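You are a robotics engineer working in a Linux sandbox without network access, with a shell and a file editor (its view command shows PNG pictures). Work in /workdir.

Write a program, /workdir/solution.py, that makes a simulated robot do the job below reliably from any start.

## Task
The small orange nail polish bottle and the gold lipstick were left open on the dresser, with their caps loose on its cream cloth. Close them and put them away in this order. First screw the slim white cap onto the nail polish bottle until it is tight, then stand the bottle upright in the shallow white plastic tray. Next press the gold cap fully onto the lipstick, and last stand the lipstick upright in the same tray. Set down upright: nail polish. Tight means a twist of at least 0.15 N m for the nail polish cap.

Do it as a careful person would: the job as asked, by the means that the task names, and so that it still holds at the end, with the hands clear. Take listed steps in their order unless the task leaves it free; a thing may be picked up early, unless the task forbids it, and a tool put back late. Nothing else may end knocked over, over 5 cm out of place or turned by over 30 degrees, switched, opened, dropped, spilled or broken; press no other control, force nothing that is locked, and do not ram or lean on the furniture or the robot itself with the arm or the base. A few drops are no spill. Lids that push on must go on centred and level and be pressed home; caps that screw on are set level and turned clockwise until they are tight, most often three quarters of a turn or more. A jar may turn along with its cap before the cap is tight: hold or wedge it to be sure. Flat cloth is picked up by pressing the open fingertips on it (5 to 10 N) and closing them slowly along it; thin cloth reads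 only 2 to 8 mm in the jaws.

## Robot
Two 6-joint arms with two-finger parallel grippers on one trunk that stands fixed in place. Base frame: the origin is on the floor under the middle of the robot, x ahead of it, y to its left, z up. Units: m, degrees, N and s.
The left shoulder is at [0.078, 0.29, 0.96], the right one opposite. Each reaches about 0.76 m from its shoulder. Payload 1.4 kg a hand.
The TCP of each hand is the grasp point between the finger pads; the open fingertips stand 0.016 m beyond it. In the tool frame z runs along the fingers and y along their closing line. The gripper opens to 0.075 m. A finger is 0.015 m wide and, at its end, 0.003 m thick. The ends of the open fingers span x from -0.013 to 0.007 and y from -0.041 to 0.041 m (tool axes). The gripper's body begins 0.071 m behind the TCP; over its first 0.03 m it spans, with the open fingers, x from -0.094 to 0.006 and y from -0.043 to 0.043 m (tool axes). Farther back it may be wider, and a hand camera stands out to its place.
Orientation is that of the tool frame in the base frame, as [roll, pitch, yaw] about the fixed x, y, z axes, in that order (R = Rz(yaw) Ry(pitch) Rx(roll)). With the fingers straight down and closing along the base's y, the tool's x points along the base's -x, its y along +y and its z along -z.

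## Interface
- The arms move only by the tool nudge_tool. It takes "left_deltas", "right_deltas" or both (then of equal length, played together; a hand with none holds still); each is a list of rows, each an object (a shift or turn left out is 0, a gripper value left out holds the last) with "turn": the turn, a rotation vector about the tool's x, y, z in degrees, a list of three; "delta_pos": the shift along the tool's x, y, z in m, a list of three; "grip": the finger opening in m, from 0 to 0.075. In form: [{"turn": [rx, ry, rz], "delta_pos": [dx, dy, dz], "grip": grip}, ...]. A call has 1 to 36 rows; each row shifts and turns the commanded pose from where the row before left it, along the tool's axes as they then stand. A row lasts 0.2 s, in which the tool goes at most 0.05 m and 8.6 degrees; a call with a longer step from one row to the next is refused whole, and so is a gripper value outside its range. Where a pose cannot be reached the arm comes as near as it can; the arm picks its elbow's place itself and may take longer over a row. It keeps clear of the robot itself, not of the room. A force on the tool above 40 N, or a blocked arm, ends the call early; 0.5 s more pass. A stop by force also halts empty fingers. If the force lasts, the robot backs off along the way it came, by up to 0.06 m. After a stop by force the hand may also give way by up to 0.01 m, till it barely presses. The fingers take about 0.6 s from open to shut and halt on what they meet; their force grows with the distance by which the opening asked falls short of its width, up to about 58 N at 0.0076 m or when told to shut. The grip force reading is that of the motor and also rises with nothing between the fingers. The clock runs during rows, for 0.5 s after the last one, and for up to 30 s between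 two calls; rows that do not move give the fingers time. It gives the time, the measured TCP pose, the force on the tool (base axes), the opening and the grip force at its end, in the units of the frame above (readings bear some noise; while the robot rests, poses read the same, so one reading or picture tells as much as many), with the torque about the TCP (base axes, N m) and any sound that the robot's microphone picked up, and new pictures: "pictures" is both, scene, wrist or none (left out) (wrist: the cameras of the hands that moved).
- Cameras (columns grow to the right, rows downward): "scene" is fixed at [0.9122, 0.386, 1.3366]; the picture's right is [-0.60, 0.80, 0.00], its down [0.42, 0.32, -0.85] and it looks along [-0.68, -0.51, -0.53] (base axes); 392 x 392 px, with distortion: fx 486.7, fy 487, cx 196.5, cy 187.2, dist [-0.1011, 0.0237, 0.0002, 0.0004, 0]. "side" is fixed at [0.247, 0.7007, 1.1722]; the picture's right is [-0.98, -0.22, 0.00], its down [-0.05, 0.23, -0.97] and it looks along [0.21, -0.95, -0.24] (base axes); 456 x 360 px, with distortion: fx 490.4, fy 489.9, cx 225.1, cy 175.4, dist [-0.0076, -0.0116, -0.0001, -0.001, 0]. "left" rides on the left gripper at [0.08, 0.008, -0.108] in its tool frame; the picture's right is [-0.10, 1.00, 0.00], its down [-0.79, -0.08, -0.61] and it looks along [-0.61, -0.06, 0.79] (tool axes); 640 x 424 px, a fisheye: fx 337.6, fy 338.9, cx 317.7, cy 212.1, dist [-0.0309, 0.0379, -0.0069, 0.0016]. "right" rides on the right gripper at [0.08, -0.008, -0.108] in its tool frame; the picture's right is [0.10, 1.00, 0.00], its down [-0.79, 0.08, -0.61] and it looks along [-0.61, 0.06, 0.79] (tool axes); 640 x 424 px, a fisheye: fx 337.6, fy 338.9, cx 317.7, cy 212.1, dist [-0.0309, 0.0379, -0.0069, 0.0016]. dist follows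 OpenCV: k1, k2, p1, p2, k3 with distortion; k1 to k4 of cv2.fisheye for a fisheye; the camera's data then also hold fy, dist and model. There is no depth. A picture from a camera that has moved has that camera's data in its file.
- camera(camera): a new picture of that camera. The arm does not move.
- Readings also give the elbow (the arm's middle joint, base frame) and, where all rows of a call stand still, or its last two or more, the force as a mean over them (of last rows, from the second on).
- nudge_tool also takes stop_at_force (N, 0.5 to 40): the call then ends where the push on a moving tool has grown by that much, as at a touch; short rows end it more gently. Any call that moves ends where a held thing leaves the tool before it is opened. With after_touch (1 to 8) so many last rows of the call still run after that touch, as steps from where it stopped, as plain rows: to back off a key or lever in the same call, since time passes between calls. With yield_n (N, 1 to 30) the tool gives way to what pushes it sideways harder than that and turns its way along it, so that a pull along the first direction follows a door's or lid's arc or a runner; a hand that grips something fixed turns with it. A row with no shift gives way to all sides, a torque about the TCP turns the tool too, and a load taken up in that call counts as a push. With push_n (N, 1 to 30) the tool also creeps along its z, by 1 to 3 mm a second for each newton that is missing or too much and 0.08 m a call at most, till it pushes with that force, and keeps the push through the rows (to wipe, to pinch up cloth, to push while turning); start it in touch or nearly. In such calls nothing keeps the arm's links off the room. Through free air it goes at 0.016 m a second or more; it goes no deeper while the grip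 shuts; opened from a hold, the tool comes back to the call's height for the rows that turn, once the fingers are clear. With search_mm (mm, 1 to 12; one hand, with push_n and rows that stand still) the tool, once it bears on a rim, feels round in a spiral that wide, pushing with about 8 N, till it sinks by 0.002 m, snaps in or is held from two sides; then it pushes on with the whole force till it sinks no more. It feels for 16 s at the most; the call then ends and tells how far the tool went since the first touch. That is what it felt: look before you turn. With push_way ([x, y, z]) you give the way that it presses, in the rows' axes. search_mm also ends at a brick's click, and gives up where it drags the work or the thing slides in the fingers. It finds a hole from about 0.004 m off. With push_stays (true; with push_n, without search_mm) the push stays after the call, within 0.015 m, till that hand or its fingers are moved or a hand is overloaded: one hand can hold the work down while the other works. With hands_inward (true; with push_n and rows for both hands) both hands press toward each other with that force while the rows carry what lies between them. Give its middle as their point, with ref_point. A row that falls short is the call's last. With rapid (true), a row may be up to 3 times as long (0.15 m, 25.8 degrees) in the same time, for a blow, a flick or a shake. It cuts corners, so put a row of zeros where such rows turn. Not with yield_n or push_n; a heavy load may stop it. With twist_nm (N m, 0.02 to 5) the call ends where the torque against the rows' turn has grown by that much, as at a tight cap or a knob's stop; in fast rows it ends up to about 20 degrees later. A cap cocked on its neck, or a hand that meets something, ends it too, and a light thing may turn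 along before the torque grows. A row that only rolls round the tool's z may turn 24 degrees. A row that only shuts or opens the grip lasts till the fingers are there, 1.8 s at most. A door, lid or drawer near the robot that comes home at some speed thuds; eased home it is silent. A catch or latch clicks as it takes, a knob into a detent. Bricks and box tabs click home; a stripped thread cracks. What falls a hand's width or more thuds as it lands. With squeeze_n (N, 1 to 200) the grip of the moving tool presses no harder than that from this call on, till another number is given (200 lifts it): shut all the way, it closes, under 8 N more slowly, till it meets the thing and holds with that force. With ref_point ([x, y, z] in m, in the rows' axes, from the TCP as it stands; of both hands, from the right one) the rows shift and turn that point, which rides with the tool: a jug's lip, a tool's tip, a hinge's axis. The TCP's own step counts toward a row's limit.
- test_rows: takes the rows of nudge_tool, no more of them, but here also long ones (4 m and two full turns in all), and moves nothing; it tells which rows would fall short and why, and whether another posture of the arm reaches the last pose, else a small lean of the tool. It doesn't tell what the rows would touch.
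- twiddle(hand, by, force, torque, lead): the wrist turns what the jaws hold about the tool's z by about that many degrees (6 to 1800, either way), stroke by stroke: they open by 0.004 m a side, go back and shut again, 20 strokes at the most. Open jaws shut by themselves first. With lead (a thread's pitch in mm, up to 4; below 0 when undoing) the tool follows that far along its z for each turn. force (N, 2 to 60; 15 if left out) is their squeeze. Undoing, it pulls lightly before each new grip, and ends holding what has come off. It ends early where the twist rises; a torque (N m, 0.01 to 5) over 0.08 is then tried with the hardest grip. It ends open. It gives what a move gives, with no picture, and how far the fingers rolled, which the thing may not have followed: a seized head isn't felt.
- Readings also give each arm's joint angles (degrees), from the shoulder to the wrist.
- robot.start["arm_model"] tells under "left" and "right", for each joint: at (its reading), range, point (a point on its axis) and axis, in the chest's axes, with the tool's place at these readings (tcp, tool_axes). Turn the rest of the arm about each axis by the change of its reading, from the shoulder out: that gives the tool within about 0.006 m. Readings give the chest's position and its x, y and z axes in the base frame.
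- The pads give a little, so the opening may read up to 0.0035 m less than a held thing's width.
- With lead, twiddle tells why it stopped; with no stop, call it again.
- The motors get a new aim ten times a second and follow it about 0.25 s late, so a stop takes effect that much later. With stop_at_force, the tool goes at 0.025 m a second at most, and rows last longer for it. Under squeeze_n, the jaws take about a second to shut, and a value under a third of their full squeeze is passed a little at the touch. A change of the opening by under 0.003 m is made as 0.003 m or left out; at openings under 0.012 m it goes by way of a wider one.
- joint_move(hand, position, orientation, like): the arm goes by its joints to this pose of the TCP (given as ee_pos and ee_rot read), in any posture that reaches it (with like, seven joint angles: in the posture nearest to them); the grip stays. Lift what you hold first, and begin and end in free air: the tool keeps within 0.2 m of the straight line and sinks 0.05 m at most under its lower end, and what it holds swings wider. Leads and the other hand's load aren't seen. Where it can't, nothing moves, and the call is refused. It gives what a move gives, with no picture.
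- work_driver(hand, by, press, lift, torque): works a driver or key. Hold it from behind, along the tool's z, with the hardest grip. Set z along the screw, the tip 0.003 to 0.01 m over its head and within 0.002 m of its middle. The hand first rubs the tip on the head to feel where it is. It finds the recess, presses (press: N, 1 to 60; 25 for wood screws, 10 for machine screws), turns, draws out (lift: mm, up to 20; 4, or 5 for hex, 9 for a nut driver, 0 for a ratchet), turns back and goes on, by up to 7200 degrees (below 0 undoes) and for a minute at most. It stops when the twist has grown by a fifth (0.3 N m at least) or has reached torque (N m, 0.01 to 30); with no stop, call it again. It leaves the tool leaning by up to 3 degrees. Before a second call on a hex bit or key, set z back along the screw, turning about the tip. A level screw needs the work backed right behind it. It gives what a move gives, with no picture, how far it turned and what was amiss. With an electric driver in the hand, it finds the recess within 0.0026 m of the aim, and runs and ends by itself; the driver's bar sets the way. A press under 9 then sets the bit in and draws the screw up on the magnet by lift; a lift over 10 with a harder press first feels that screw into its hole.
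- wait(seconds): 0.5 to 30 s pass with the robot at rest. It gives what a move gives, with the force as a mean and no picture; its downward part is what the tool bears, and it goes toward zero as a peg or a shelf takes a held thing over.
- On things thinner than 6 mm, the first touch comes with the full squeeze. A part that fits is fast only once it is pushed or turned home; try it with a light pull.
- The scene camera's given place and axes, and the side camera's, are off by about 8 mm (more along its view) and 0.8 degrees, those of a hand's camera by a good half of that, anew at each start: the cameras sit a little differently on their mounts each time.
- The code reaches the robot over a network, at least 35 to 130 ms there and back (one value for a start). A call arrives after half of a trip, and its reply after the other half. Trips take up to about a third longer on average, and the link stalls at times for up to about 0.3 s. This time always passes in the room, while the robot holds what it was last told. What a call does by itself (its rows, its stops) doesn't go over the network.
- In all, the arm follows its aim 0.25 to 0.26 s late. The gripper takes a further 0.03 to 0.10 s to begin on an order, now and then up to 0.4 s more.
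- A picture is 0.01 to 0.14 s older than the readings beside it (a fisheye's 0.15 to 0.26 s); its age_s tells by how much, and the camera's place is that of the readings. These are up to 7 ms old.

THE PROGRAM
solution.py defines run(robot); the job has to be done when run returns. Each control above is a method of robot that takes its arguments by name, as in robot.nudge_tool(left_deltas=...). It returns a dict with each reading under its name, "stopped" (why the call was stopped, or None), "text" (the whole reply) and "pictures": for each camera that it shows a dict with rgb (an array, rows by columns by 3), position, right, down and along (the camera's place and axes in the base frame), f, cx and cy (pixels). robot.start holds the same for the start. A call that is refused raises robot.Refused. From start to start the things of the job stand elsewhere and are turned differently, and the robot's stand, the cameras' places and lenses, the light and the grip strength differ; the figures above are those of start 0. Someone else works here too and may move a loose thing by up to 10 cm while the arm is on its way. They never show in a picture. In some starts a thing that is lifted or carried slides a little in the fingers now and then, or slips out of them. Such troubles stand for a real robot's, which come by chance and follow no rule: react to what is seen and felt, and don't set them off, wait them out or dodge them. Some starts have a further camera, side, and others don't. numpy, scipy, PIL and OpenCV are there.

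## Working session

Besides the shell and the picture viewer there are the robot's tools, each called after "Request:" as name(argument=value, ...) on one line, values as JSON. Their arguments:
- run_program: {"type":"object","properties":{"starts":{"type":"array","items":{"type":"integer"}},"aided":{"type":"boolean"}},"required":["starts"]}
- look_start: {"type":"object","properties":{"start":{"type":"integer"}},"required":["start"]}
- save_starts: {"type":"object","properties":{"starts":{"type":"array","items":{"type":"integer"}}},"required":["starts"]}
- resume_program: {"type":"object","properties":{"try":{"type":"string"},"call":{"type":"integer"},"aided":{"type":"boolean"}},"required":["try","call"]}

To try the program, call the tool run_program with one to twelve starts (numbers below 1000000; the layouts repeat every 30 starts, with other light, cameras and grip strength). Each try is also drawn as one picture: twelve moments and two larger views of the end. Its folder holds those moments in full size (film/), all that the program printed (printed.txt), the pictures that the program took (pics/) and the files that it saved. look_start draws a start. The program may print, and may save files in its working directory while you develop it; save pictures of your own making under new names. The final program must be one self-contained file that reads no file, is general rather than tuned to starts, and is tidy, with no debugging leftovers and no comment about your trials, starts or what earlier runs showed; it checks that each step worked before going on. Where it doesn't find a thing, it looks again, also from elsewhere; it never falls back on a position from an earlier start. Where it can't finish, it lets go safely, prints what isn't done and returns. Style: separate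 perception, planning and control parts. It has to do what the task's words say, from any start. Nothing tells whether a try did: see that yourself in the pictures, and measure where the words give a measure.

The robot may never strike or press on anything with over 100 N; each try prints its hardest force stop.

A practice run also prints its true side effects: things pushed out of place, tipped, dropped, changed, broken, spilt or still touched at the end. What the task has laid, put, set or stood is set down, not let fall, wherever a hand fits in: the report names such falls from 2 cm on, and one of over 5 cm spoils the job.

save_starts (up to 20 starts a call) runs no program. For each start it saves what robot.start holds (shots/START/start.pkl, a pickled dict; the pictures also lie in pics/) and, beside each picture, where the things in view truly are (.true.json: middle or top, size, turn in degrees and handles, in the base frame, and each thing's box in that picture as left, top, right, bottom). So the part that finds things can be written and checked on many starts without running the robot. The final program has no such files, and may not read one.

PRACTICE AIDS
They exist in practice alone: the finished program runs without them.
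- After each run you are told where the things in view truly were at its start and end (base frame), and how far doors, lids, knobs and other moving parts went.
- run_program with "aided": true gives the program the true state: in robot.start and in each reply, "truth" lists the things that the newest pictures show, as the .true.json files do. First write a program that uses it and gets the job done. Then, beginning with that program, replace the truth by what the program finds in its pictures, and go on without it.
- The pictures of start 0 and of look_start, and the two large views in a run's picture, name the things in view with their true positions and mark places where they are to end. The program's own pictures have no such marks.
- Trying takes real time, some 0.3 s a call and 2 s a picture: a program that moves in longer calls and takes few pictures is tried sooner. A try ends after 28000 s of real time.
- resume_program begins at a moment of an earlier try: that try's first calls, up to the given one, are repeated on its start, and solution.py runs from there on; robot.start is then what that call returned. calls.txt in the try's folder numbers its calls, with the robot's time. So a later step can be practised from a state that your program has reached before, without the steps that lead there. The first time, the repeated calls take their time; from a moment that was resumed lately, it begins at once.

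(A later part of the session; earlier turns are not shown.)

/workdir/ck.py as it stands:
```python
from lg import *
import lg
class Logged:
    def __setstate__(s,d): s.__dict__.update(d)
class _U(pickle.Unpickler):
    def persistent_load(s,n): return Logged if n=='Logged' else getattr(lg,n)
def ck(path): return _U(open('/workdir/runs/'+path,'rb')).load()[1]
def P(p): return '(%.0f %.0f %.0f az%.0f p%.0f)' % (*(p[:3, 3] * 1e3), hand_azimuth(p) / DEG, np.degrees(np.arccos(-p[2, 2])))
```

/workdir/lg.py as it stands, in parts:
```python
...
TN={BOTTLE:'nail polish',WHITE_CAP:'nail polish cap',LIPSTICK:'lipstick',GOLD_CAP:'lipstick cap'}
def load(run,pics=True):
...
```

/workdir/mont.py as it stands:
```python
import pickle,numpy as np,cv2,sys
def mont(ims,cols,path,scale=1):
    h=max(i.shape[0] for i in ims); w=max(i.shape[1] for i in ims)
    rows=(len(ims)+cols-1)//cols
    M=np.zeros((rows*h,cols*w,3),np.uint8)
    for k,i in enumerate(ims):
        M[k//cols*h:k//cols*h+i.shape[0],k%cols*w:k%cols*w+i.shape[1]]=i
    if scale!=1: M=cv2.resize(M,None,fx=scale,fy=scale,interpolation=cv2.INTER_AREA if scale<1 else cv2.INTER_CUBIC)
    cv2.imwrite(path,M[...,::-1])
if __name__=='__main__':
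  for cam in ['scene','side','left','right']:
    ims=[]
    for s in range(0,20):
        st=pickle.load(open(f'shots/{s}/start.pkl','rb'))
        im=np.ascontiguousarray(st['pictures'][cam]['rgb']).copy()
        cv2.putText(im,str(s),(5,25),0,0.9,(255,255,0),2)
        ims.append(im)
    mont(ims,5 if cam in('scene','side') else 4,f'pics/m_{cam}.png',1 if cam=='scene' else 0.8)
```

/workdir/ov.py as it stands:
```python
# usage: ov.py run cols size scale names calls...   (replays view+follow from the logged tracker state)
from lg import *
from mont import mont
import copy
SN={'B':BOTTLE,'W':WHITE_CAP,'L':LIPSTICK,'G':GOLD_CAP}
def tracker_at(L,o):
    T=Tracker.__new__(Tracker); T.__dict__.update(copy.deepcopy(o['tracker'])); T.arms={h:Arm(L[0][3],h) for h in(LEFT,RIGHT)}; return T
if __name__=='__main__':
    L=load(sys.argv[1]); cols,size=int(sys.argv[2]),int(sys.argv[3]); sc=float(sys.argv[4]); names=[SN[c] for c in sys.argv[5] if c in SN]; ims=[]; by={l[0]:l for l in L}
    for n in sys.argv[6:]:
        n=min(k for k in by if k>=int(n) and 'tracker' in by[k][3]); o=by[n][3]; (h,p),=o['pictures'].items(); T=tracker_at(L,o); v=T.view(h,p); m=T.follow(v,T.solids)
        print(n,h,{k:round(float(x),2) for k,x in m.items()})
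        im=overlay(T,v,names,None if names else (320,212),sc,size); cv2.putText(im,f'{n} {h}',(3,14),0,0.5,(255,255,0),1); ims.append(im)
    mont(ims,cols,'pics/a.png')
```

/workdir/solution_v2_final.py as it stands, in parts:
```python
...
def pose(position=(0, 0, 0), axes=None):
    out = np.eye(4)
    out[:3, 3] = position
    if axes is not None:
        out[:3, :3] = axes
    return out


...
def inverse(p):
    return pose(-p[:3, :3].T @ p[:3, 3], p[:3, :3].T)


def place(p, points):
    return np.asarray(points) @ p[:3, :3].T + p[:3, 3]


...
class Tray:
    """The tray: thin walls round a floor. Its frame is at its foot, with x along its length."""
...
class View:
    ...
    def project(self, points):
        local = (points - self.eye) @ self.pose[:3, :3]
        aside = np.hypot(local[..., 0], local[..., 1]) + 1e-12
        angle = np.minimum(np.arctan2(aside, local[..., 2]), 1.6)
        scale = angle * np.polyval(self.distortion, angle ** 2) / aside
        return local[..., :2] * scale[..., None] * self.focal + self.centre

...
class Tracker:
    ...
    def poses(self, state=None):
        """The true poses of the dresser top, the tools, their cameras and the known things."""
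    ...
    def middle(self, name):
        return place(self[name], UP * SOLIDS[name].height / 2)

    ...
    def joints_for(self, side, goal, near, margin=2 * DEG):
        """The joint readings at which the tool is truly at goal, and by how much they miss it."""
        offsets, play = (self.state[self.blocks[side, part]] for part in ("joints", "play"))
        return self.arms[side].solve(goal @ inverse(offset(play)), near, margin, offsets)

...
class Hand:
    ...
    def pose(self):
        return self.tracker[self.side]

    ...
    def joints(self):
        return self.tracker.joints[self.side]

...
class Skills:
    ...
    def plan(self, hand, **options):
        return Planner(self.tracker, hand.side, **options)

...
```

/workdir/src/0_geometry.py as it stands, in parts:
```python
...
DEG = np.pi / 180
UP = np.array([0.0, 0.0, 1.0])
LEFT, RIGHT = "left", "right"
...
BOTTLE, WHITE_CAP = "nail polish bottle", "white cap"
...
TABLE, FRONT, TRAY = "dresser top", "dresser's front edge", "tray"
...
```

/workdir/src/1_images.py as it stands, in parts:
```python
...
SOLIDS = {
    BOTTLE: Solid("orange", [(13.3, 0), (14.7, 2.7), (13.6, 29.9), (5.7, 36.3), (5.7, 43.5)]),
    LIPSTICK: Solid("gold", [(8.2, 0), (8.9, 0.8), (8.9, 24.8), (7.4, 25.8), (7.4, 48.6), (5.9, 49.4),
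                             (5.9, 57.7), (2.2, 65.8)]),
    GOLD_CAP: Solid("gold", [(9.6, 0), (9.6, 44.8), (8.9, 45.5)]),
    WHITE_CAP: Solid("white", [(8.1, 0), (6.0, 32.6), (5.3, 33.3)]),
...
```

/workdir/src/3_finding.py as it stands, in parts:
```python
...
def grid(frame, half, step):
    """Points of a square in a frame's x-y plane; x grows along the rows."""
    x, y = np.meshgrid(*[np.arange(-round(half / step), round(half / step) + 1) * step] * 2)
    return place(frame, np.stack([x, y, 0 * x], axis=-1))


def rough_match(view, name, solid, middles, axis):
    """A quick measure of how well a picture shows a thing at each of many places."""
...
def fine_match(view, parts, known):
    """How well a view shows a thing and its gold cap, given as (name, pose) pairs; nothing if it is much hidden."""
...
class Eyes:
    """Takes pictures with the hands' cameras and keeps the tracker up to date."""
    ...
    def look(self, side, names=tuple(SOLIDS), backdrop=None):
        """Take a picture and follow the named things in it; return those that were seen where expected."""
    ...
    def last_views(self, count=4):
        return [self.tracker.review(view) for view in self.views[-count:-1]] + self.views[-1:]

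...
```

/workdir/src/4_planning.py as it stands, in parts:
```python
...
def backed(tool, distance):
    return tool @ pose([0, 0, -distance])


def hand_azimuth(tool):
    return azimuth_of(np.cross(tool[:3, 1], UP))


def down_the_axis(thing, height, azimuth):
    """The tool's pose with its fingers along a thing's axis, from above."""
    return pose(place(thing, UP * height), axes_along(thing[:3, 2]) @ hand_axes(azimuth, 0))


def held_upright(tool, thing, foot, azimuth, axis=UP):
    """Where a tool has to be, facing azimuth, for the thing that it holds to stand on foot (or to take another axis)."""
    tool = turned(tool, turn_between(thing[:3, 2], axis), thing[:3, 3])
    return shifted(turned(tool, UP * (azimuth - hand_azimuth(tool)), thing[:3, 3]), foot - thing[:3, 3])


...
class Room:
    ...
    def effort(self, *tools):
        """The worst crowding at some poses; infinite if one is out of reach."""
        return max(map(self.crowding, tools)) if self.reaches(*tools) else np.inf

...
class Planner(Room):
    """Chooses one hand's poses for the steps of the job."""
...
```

View /workdir/pics/a.png

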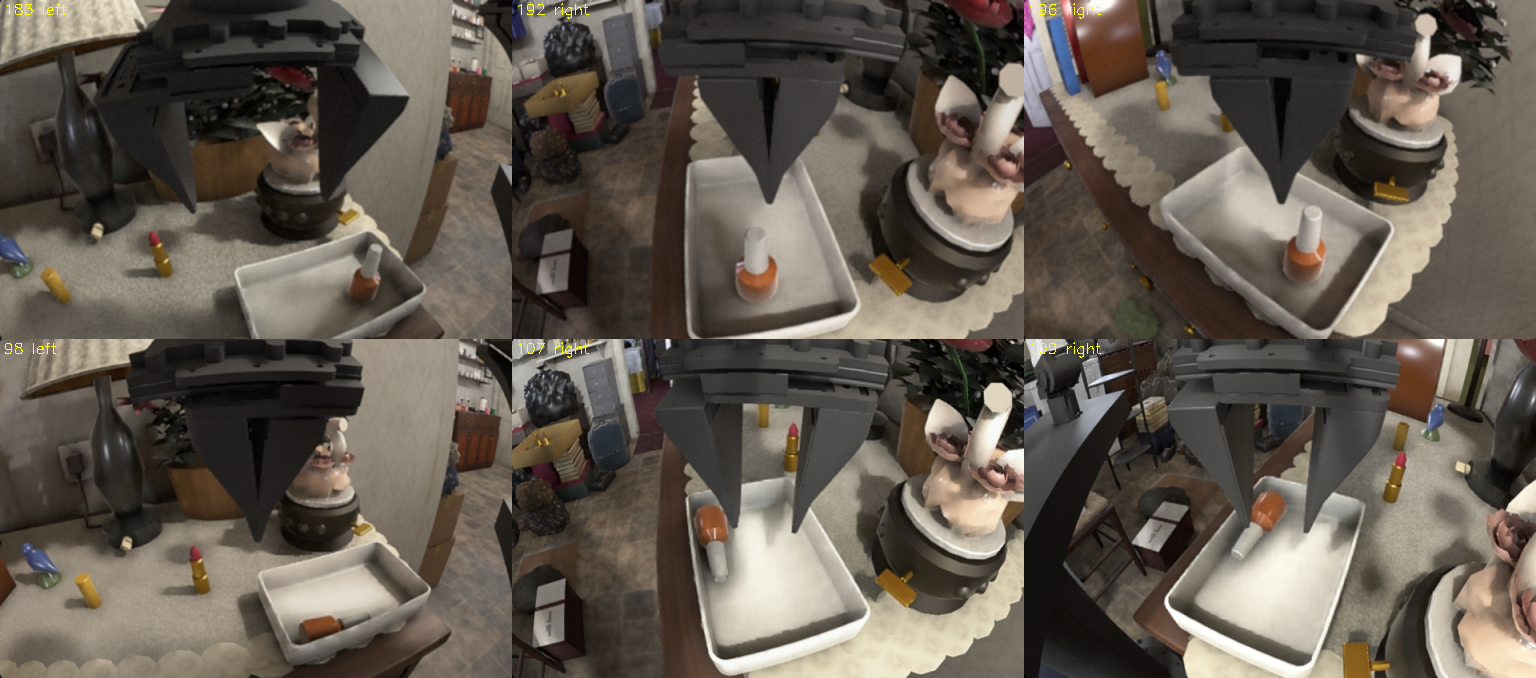

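```bash
cd /workdir && cat > fs.py <<'EOF'
# replay searches: fs.py RUN NAME calls...
from lg import *
from ov import tracker_at,SN
import time
def setup(run,calls,name):
    L=load(run); by={l[0]:l for l in L}
    class Rb:
        def camera(s,camera): return s.o
    rb=Rb(); E=Eyes(rb,None); E.missed=dict.fromkeys(SOLIDS,0); E.lost={name}
    for n in calls:
        o=rb.o=by[n][3]; E.tracker=tracker_at(L,o); E.look(list(o['pictures'])[0])
    tr={t['name']:t for n in calls for t in by[n][3].get('truth',[]) if 'centre' in t}
    return E,tr
if __name__=='__main__':
    name=SN[sys.argv[2]]; E,tr=setup(sys.argv[1],list(map(int,sys.argv[3:])),name); T=E.tracker
    print('table',T.table_height,'tray',T[TRAY][:3,3],tr['pod tray']['centre'],{k:(T.middle(k)-tr[TN[k]]['centre'])*1e3 for k in SOLIDS if TN[k] in tr})
    views=E.last_views(3); c=np.array(tr[TN[name]]['centre']); 
    riders=[(cap,inverse(T[name])@T[cap]) for cap in T.load(name)]; known=[(TRAY,T[TRAY])]
    for dz in (0,0.004,0.008):
        g=grid(pose([*c[:2],T.table_height+dz+SOLIDS[name].height/2]),0.03,0.003)
        sc=[rough_match(v,name,SOLIDS[name],g,UP) for v in views]
        print(dz,[(round(float(s.max()),2),(g.reshape(-1,3)[s.argmax()]*1e3).round()) for s in sc])
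        m=g.reshape(-1,3)[sum(sc).argmax()]; w=pose(m-UP*SOLIDS[name].height/2)
        print('  fine',[np.round(fine_match(v,[(name,w)]+[(r,w@s) for r,s in riders],known),2) for v in views])
EOF
OMP_NUM_THREADS=1 python3 fs.py 031_start219 B 179 181 183; grep -E "plan l (offer|hold)" -A3 runs/031_start219/trace.txt | cut -c1-200;  grep -E "see" runs/031_start219/trace.txt | sed -n '1~5p' | head -12 | cut -c1-200
```

```text
table 0.7993071789364646 tray [ 0.4  -0.06  0.8 ] [0.404, -0.061, 0.819] {'nail polish bottle': array([ 8.42,  0.84, -6.94]), 'lipstick': array([-7.7 , 19.15, -2.65]), 'gold cap': array([-13.58,  23.59,  -2.22]), 'white cap': array([ 8.37,  0.76, -6.23])}
0 [(0.35, array([375., -61., 821.])), (0.0, array([ 345., -115.,  821.])), (0.39, array([372., -82., 821.]))]
  fine [array([0.56]), array([], dtype=float64), array([0.54])]
0.004 [(0.35, array([375., -55., 825.])), (0.0, array([ 345., -115.,  825.])), (0.35, array([369., -76., 825.]))]
  fine [array([0.36]), array([], dtype=float64), array([0.18])]
0.008 [(0.26, array([369., -76., 829.])), (0.0, array([ 345., -115.,  829.])), (0.35, array([372., -55., 829.]))]
  fine [array([0.51]), array([], dtype=float64), array([0.48])]
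[54]    plan l hold the bottle (474 70 811 az-75 p85) crowd 0.55 [ 4.6  7.2  1.6  0.3  5.5 11.5]
[54]    plan r look on (354 6 902 az25 p45) crowd 0.01 [ 6.9 10.4 16.6  6.7  2.4 11.3  4.7  4.5  0.9]
[55] r go t96.3 (355 6 901 az25 p45) err [ 1.2 -0.6 -0.8] F[-1.7, -3.7, -0.2] w0.075
[56] l grip t97.3 (454 76 898 az-31 p41)  F[2.8, -1.6, 0.0] w0.0473
--
[65]    plan l offer the cap (357 -58 872 az-14 p85) crowd 0.00 [11.  17.5  1.3  3.9  4.   3.1]
[66] r grip t113.7 (355 7 901 az26 p45)  F[-0.8, -2.5, 0.0] w0.0298
[66]    route 1 [10.9 16.7  2.8 12.5 -1.3  5.5  3.1] ['L', 'G', 'tray', 'dres']
[67] r go t119.0 (377 -113 1013 az106 p20) err [4.  2.  0.8] F[2.2, 1.2, 1.4] w0.0298
[3]    see l 
[5]    see l W(1.09) 565 178 804/0 d-19,-3,-14/0
[17]    see l B(0.98) 473 59 820/0 d-17,2,-4/0; L(0.83) 571 0 831/0 d-15,4,-4/0; G(0.43) 644 123 821/0 d-17,7,-3/0; W(0.89) 566 186 815/0 d-18,5,-3/0
[31]    see r B(0.97) 476 62 817/0 d-14,5,-7/0; W(0.80) 472 60 883/0 d-14,6,-6/0
[45]    see l B(0.97) 476 62 817/0 d-15,5,-7/0; W(0.73) 475 64 858/0 d-15,6,-5/1
[54]    see l B(1.03) 476 64 818/0 d-14,7,-6/0; L(0.77) 574 6 829/0 d-12,10,-6/0; G(1.05) 645 130 819/0 d-16,14,-5/0; W(0.86) 476 64 853/0 d-14,7,-5/0
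[69]    see l B(0.29) 364 -63 876/1 d-12,1,1/1; L(-0.00) 575 8 830/0 d-11,12,-5/0; G(0.52) 646 131 820/0 d-15,15,-4/0; W(1.14) 365 -62 911/1 d-11,2,2/1
[93]    see r B(0.66) 364 -58 868/4 d-6,6,2/2; L(1.01) 578 13 832/0 d-8,17,-3/0; G(1.07) 648 137 821/0 d-13,21,-3/0; W(1.27) 366 -61 902/4 d-4,4,3/2
[149]    see r B(0.51) 363 -55 856/4 d-6,6,3/2; L(-); G(0.08) 648 138 822/0 d-13,22,-2/0; W(0.80) 364 -58 889/4 d-6,4,4/2
[160]    see l B(0.27) 364 -55 856/1 d-5,6,3/2; L(-0.07) 579 14 832/0 d-7,18,-3/0; G(0.36) 648 138 821/0 d-13,22,-3/0; W(-)
[185]    see l L(0.97) 578 15 832/0 d-8,19,-3/0; G(1.05) 648 140 822/0 d-13,24,-2/0
[196]    see r L(-); G(1.03) 648 141 822/0 d-13,25,-2/0
```

```bash
cd /workdir && cat > /tmp/v.py <<'EOF'
import sys; sys.path.insert(0,'/workdir')
from fs import *
from mont import mont
ims=[]
for calls in ([179,181,183],[192,194,196]):
    E,tr=setup('031_start219',calls,BOTTLE); c=np.array(tr[TN[BOTTLE]]['centre'])
    for v in E.last_views(3):
        p=v.project(c); M=np.array([[2,0,120-2*p[0]],[0,2,120-2*p[1]]])
        a=cv2.warpAffine(v.rgb,M,(240,240))[::-1,::-1]; b=cv2.warpAffine(v.paints['orange']*255,M,(240,240))[::-1,::-1]
        ims.append(np.vstack([a,np.dstack([b]*3)]).astype(np.uint8))
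mont(ims,6,'pics/a.png')
EOF
OMP_NUM_THREADS=1 python3 /tmp/v.py
```

```text
(no output)
```

View /workdir/pics/a.png

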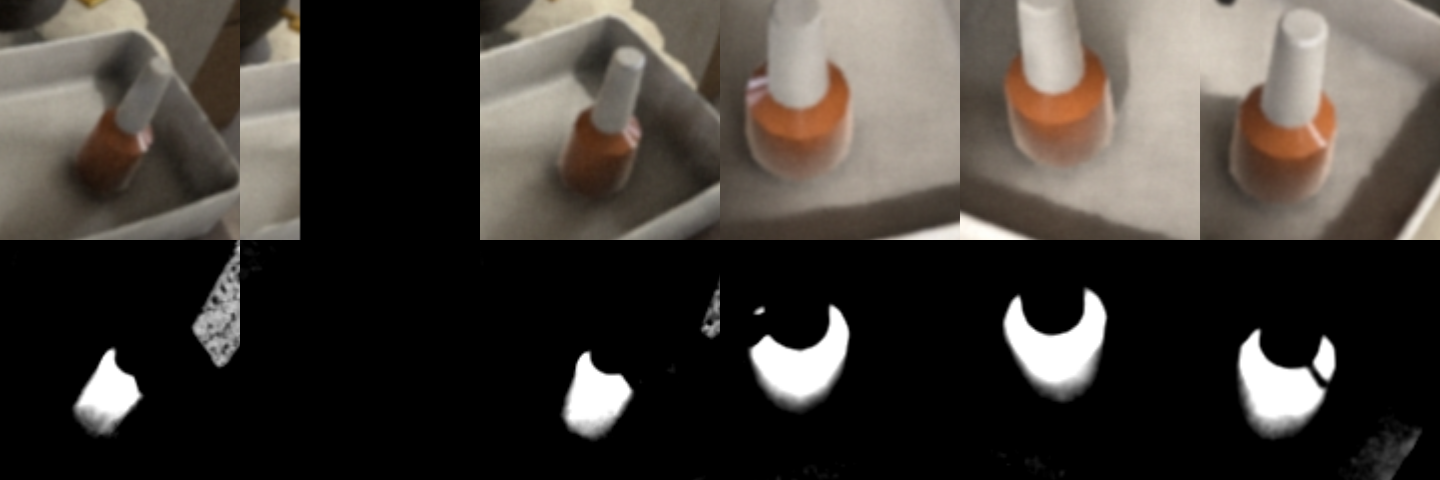

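```bash
cd /workdir && grep -h "l grip" runs/031_start220/trace.txt | sed -n '1,14p' | sed 's/.*w0/w0/' | tr '\n' ' '; echo; grep -h -A3 "plan l offer" runs/029*/trace.txt runs/031*/trace.txt | grep -E "offer|r go" | sed -e 's/err.*//' -e 's/plan l offer the cap//' | paste - - | cut -c1-170; ls runs/031_start200/ck*; cat > /tmp/v.py <<'EOF'
import sys; sys.path.insert(0,'/workdir')
from ck import *
job=ck('031_start200/ck_166.pkl'); T=job.tracker; self=job.plan(job.left,alone=True)
other = Planner(T, RIGHT, 0.03, alone=True)
seat = inverse(self.poses[self.side]) @ self.poses[WHITE_CAP]
middle = place(self.frames[FRONT], self.poses[TRAY][:3, 3])[1]
print('inward',self.inward/DEG)
for along in (0,0.04):
  for inset in (0.06,0.04):
    foot = place(self.poses[FRONT], [inset, middle + along, Tray.HEIGHT + 0.028])
    for turn in np.array([-24,-12,0,12,24,36])*DEG:
        tool = held_upright(self.poses[self.side], self.poses[BOTTLE], foot, self.inward - 12 * DEG + turn)
        cap=tool@seat
        print(along,inset,P(tool),'left %.2f %.2f'%(self.effort(tool),self.effort(backed(tool,0.05))),(T.joints_for(LEFT,backed(tool,0.05),T.joints[LEFT])[0]/DEG).round(),[ '%.2f'%(3*other.effort(*(down_the_axis(cap, height, hand_azimuth(tool)+(st - roll) * DEG) for height, roll in ((0.025, 90), (0.025, 60), (0.025, 30), (0.06, 0))))) for st in (90,105,120)])
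EOF
OMP_NUM_THREADS=1 python3 /tmp/v.py
```

```text
w0.038 w0.0136 w0.0354 w0.0464 w0.0278 w0.0 w0.0432 w0.0296 w0.0 w0.0435 w0.0319 w0.0539 
[52]     (389 -23 879 az-80 p81) crowd 0.00 [ 6.3 11.3  1.2  3.3  4.5  9.2]	[54] r go t82.8 (331 -35 1020 az10 p20) 
[56]     (372 -137 870 az-61 p86) crowd 0.00 [10.2 16.3  1.2  6.4  4.4  5.3]	[58] r go t91.4 (318 -165 1013 az29 p21) 
[59]     (358 -45 874 az-74 p85) crowd 0.00 [10.3 15.5  1.2  5.4  4.4  7.1]	[61] r go t90.4 (300 -61 1014 az16 p20) 
[59]     (356 -84 874 az-34 p85) crowd 0.00 [10.9 17.9  1.2  6.5  4.4  3.4]	[61] r go t101.1 (325 -133 1013 az56 p20) 
[59]     (349 -103 871 az-35 p86) crowd 0.00 [10.4 16.6  1.2  6.6  4.4  3.1]	[61] r go t93.8 (316 -151 1011 az55 p20) 
[55]     (402 -12 873 az-73 p82) crowd 0.00 [ 8.1 15.6  1.1  3.1  4.4  8.6]	[57] r go t91.6 (345 -31 1012 az17 p20) 
[74]     (354 -111 873 az-64 p85) crowd 0.00 [ 9.5 15.4  1.2  6.6  4.4  5.4]	[76] r go t125.3 (300 -137 1013 az26 p20) 
[73]     (366 -45 874 az-77 p85) crowd 0.00 [ 9.8 14.4  1.2  3.2  4.4  7.8]	[75] r go t119.2 (309 -58 1014 az13 p20) 
[60]     (364 -58 872 az-76 p85) crowd 0.00 [ 8.1 14.6  1.2  5.2  4.4  7.5]	[62] r go t94.8 (307 -72 1010 az14 p20) 
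[57]     (365 -117 878 az-70 p86) crowd 0.00 [ 9.5 15.5  1.2  5.   4.4  6.7]	[59] r go t87.2 (309 -138 1019 az20 p20) 
[58]     (347 -39 871 az-78 p85) crowd 0.00 [ 8.5 15.4  1.2  3.4  4.4  6.9]	[60] r go t100.2 (290 -51 1011 az12 p20) 
[61]     (362 -52 883 az-80 p85) crowd 0.00 [ 7.8 13.   1.2  3.4  4.4  7.9]	[63] r go t102.1 (304 -65 1023 az10 p20) 
[57]     (399 -74 870 az-55 p85) crowd 0.00 [12.1 18.4  1.2  6.6  4.4  5.7]	[59] r go t98.7 (350 -106 1014 az35 p21) 
[55]     (339 -18 879 az-78 p85) crowd 0.00 [ 8.7 15.4  1.2  3.3  4.4  6.6]	[57] r go t92.6 (287 -45 1017 az27 p20) 
[80]     (339 -124 874 az-76 p85) crowd 0.00 [10.4 15.6  1.2  5.3  4.4  6.4]	[82] r go t129.9 (281 -136 1013 az14 p20) 
[131]     (368 -46 876 az-76 p85) crowd 0.00 [ 9.9 14.6  1.2  3.4  4.4  7.9]	[133] r go t225.0 (309 -59 1016 az13 p20) 
[50]     (352 -75 879 az-75 p85) crowd 0.00 [ 8.8 15.5  1.2  5.2  4.4  7. ]	[52] r go t74.9 (295 -92 1020 az15 p20) 
[73]     (363 -119 876 az-70 p86) crowd 0.00 [ 9.6 15.5  1.2  5.1  4.4  6.6]	[75] r go t125.2 (306 -139 1018 az20 p20) 
[59]     (346 -38 873 az-78 p85) crowd 0.00 [ 8.6 15.5  1.2  3.3  4.4  6.9]	[61] r go t96.8 (286 -51 1012 az12 p20) 
[52]     (356 -44 872 az-74 p85) crowd 0.00 [ 9.5 16.7  1.4  5.3  4.4  6.9]	[54] r go t84.5 (299 -58 1012 az16 p20) 
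[65]     (357 -58 872 az-14 p85) crowd 0.00 [11.  17.5  1.3  3.9  4.   3.1]	[67] r go t119.0 (377 -113 1013 az106 p20) 
[58]     (369 -84 878 az-39 p85) crowd 0.00 [ 9.1 16.5  1.2  7.1  4.4  3.8]	[60] r go t100.9 (331 -132 1019 az51 p20) 
runs/031_start200/ck_0.pkl
runs/031_start200/ck_11.pkl
runs/031_start200/ck_166.pkl
runs/031_start200/ck_178.pkl
runs/031_start200/ck_182.pkl
runs/031_start200/ck_184.pkl
runs/031_start200/ck_218.pkl
runs/031_start200/ck_284.pkl
runs/031_start200/ck_294.pkl
runs/031_start200/ck_49.pkl
inward -43.45628421294814
0 0.06 (340 -86 886 az-79 p86) left inf inf [ 38.  27. 149. -86.  45.  -2.] ['0.58', '0.56', '0.58']
0 0.06 (338 -87 886 az-67 p86) left inf inf [ 46.  25. 155. -86.  64.   0.] ['0.58', '0.56', '0.39']
0 0.06 (337 -87 886 az-55 p86) left inf inf [ 55.  24. 158. -86.  86.   2.] ['0.52', '0.48', '0.52']
0 0.06 (336 -89 886 az-43 p86) left inf inf [ 65.  25. 156. -86. 108.   3.] ['0.55', '0.45', '0.55']
0 0.06 (335 -90 886 az-31 p86) left inf inf [ 73.  27. 149. -86. 128.   5.] ['0.36', '0.59', '0.20']
0 0.06 (334 -91 886 az-19 p86) left 0.00 1.22 [ 78.  30. 141. -82. 145.   8.] ['0.61', '0.31', '0.02']
0 0.04 (326 -72 886 az-79 p86) left inf inf [ 37.  25. 153. -86.  44.  -2.] ['0.00', '0.00', '0.00']
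0 0.04 (324 -73 886 az-67 p86) left inf inf [ 46.  23. 160. -86.  64.   0.] ['0.00', '0.00', '0.00']
0 0.04 (322 -74 886 az-55 p86) left inf inf [ 56.  22. 163. -86.  87.   2.] ['0.00', '0.00', '0.00']
0 0.04 (321 -75 886 az-43 p86) left inf inf [ 66.  23. 160. -86. 109.   4.] ['0.00', '0.00', '0.00']
0 0.04 (320 -76 886 az-31 p86) left inf inf [ 75.  25. 154. -86. 130.   6.] ['0.00', '0.00', '0.00']
0 0.04 (320 -78 886 az-19 p86) left 0.00 3.36 [ 81.  28. 145. -83. 147.   9.] ['0.00', '0.00', '0.00']
0.04 0.06 (368 -57 886 az-79 p86) left 0.00 inf [ 30.  28. 147. -86.  37.  -3.] ['0.58', 'inf', 'inf']
0.04 0.06 (366 -58 886 az-67 p86) left inf inf [ 37.  25. 154. -86.  56.  -0.] ['0.58', 'inf', '0.39']
0.04 0.06 (365 -58 886 az-55 p86) left inf inf [ 47.  24. 159. -86.  77.   1.] ['inf', '0.48', '0.52']
0.04 0.06 (363 -60 886 az-43 p86) left inf inf [ 57.  24. 159. -86.  99.   3.] ['inf', '0.45', '0.55']
0.04 0.06 (362 -61 886 az-31 p86) left inf inf [ 66.  26. 154. -86. 120.   5.] ['0.36', '0.59', '0.20']
0.04 0.06 (362 -62 886 az-19 p86) left 0.00 inf [ 72.  28. 146. -86. 139.   7.] ['0.61', '0.31', '0.02']
0.04 0.04 (353 -43 886 az-79 p86) left inf inf [ 29.  26. 151. -86.  36.  -3.] ['0.00', '0.00', '0.00']
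0.04 0.04 (351 -44 886 az-67 p86) left inf inf [ 37.  23. 159. -86.  56.  -0.] ['0.00', '0.00', '0.00']
0.04 0.04 (350 -45 886 az-55 p86) left inf inf [ 47.  22. 164. -86.  77.   1.] ['0.00', '0.00', '0.00']
0.04 0.04 (349 -46 886 az-43 p86) left inf inf [ 58.  22. 164. -86. 100.   3.] ['0.00', '0.00', '0.00']
0.04 0.04 (348 -47 886 az-31 p86) left inf inf [ 67.  24. 158. -86. 122.   5.] ['0.00', '0.00', '0.00']
0.04 0.04 (347 -49 886 az-19 p86) left inf inf [ 74.  26. 150. -86. 141.   7.] ['0.00', '0.00', '0.00']
```

```bash
cd /workdir && ls && wc -l src/*.py && cat x.py && cat ed.py && cat build.py
```

```text
a1.py
a10.py
a11.py
a12.py
a13.py
a14.py
a15.py
a2.py
a3.py
a4.py
a5.py
a6.py
a7.py
a8.py
a9.py
a9b.py
a9c.py
att.py
build.py
ck.py
data
dev.py
devlib.py
e1.py
e10.py
e2.py
e3.py
e4.py
e5.py
e6.py
e7.py
e8.py
e9.py
ecommon.py
ed.py
exp.py
fing.py
fing2.py
finger.pkl
fs.py
ft.py
h1.py
h2.py
h3.py
h4.py
hg.py
hh.py
kin.py
lay.py
lg.py
m1.py
m2.py
mont.py
off.py
off2.py
off3.py
ov.py
pics
plot.py
pr.py
prof.pkl
prof.py
r1.py
runs
s1.py
s2.py
s3.py
sfm.py
sh.py
shots
show.py
sim.py
sl.py
solution.py
solution_v2_final.py
src
src_old
src_v1
src_v2
start0
t_det.py
vis.py
x.py
   177 src/0_geometry.py
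   314 src/1_images.py
   290 src/2_tracker.py
   238 src/3_finding.py
   301 src/4_planning.py
   184 src/5_control.py
   539 src/6_job.py
  2043 total
STOP_AT_TROUBLE=False
import re
START = int(re.search(r'start(\d+)', os.getcwd()).group(1))
# start: (thing, hand, n-th long move with it, share)
DROPS = {213: (WHITE_CAP, LEFT, 0, 0.5), 214: (WHITE_CAP, LEFT, 0, 0.75), 215: (GOLD_CAP, LEFT, 0, 0.4), 216: (GOLD_CAP, LEFT, 0, 0.65),
         217: (LIPSTICK, LEFT, 0, 0.35), 218: (LIPSTICK, LEFT, 0, 0.8), 219: (BOTTLE, RIGHT, 0, 0.6), 220: (BOTTLE, LEFT, 0, 0.7)}
_drive = Hand.drive
def _inj(h, aims):
    d = DROPS.get(START)
    if d and not RESUME and h.side == d[1] and h.tracker.load(h.side)[:1] == [d[0]] and sys._getframe(3).f_code.co_name == 'go':
        if d[2] > 0: DROPS[START] = (d[0], d[1], d[2] - 1, d[3])
        else:
            del DROPS[START]
            ps = [h.arm.forward(q) for q in aims]; k = max(1, int(d[3] * len(ps)) - 2)
            h.send(ps[:k]); h.send(ps[k:k + 4], grip=h.opening + 0.008); h.send([h.aim], grip=0)
            log('INJECTED DROP', d)
            raise Trouble('injected drop')
    _drive(h, aims)
Hand.drive = _inj
def sub(p,a,b,n=1):
    p={'g':'src/0_geometry.py','i':'src/1_images.py','t':'src/2_tracker.py','f':'src/3_finding.py','p':'src/4_planning.py','c':'src/5_control.py','j':'src/6_job.py'}.get(p,p)
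    s=open(p).read(); assert s.count(a)>=1,(p,a); assert n==0 or s.count(a)==1,('many',a); open(p,'w').write(s.replace(a,b))
def span(p,a,b,new):
    p={'g':'src/0_geometry.py','i':'src/1_images.py','t':'src/2_tracker.py','f':'src/3_finding.py','p':'src/4_planning.py','c':'src/5_control.py','j':'src/6_job.py'}.get(p,p)
    s=open(p).read(); i=s.index(a); j=s.index(b,i+1) if b else len(s); open(p,'w').write(s[:i]+new+s[j:])
import sys,glob
src=''.join(open(f).read() for f in sorted(glob.glob('src/[0-9]_*.py')))
for extra in sys.argv[1:]: src+=open(extra).read()
open('solution.py','w').write(src.rstrip()+'\n')
compile(src,'solution.py','exec')
print(len(src.splitlines()),'lines')
```

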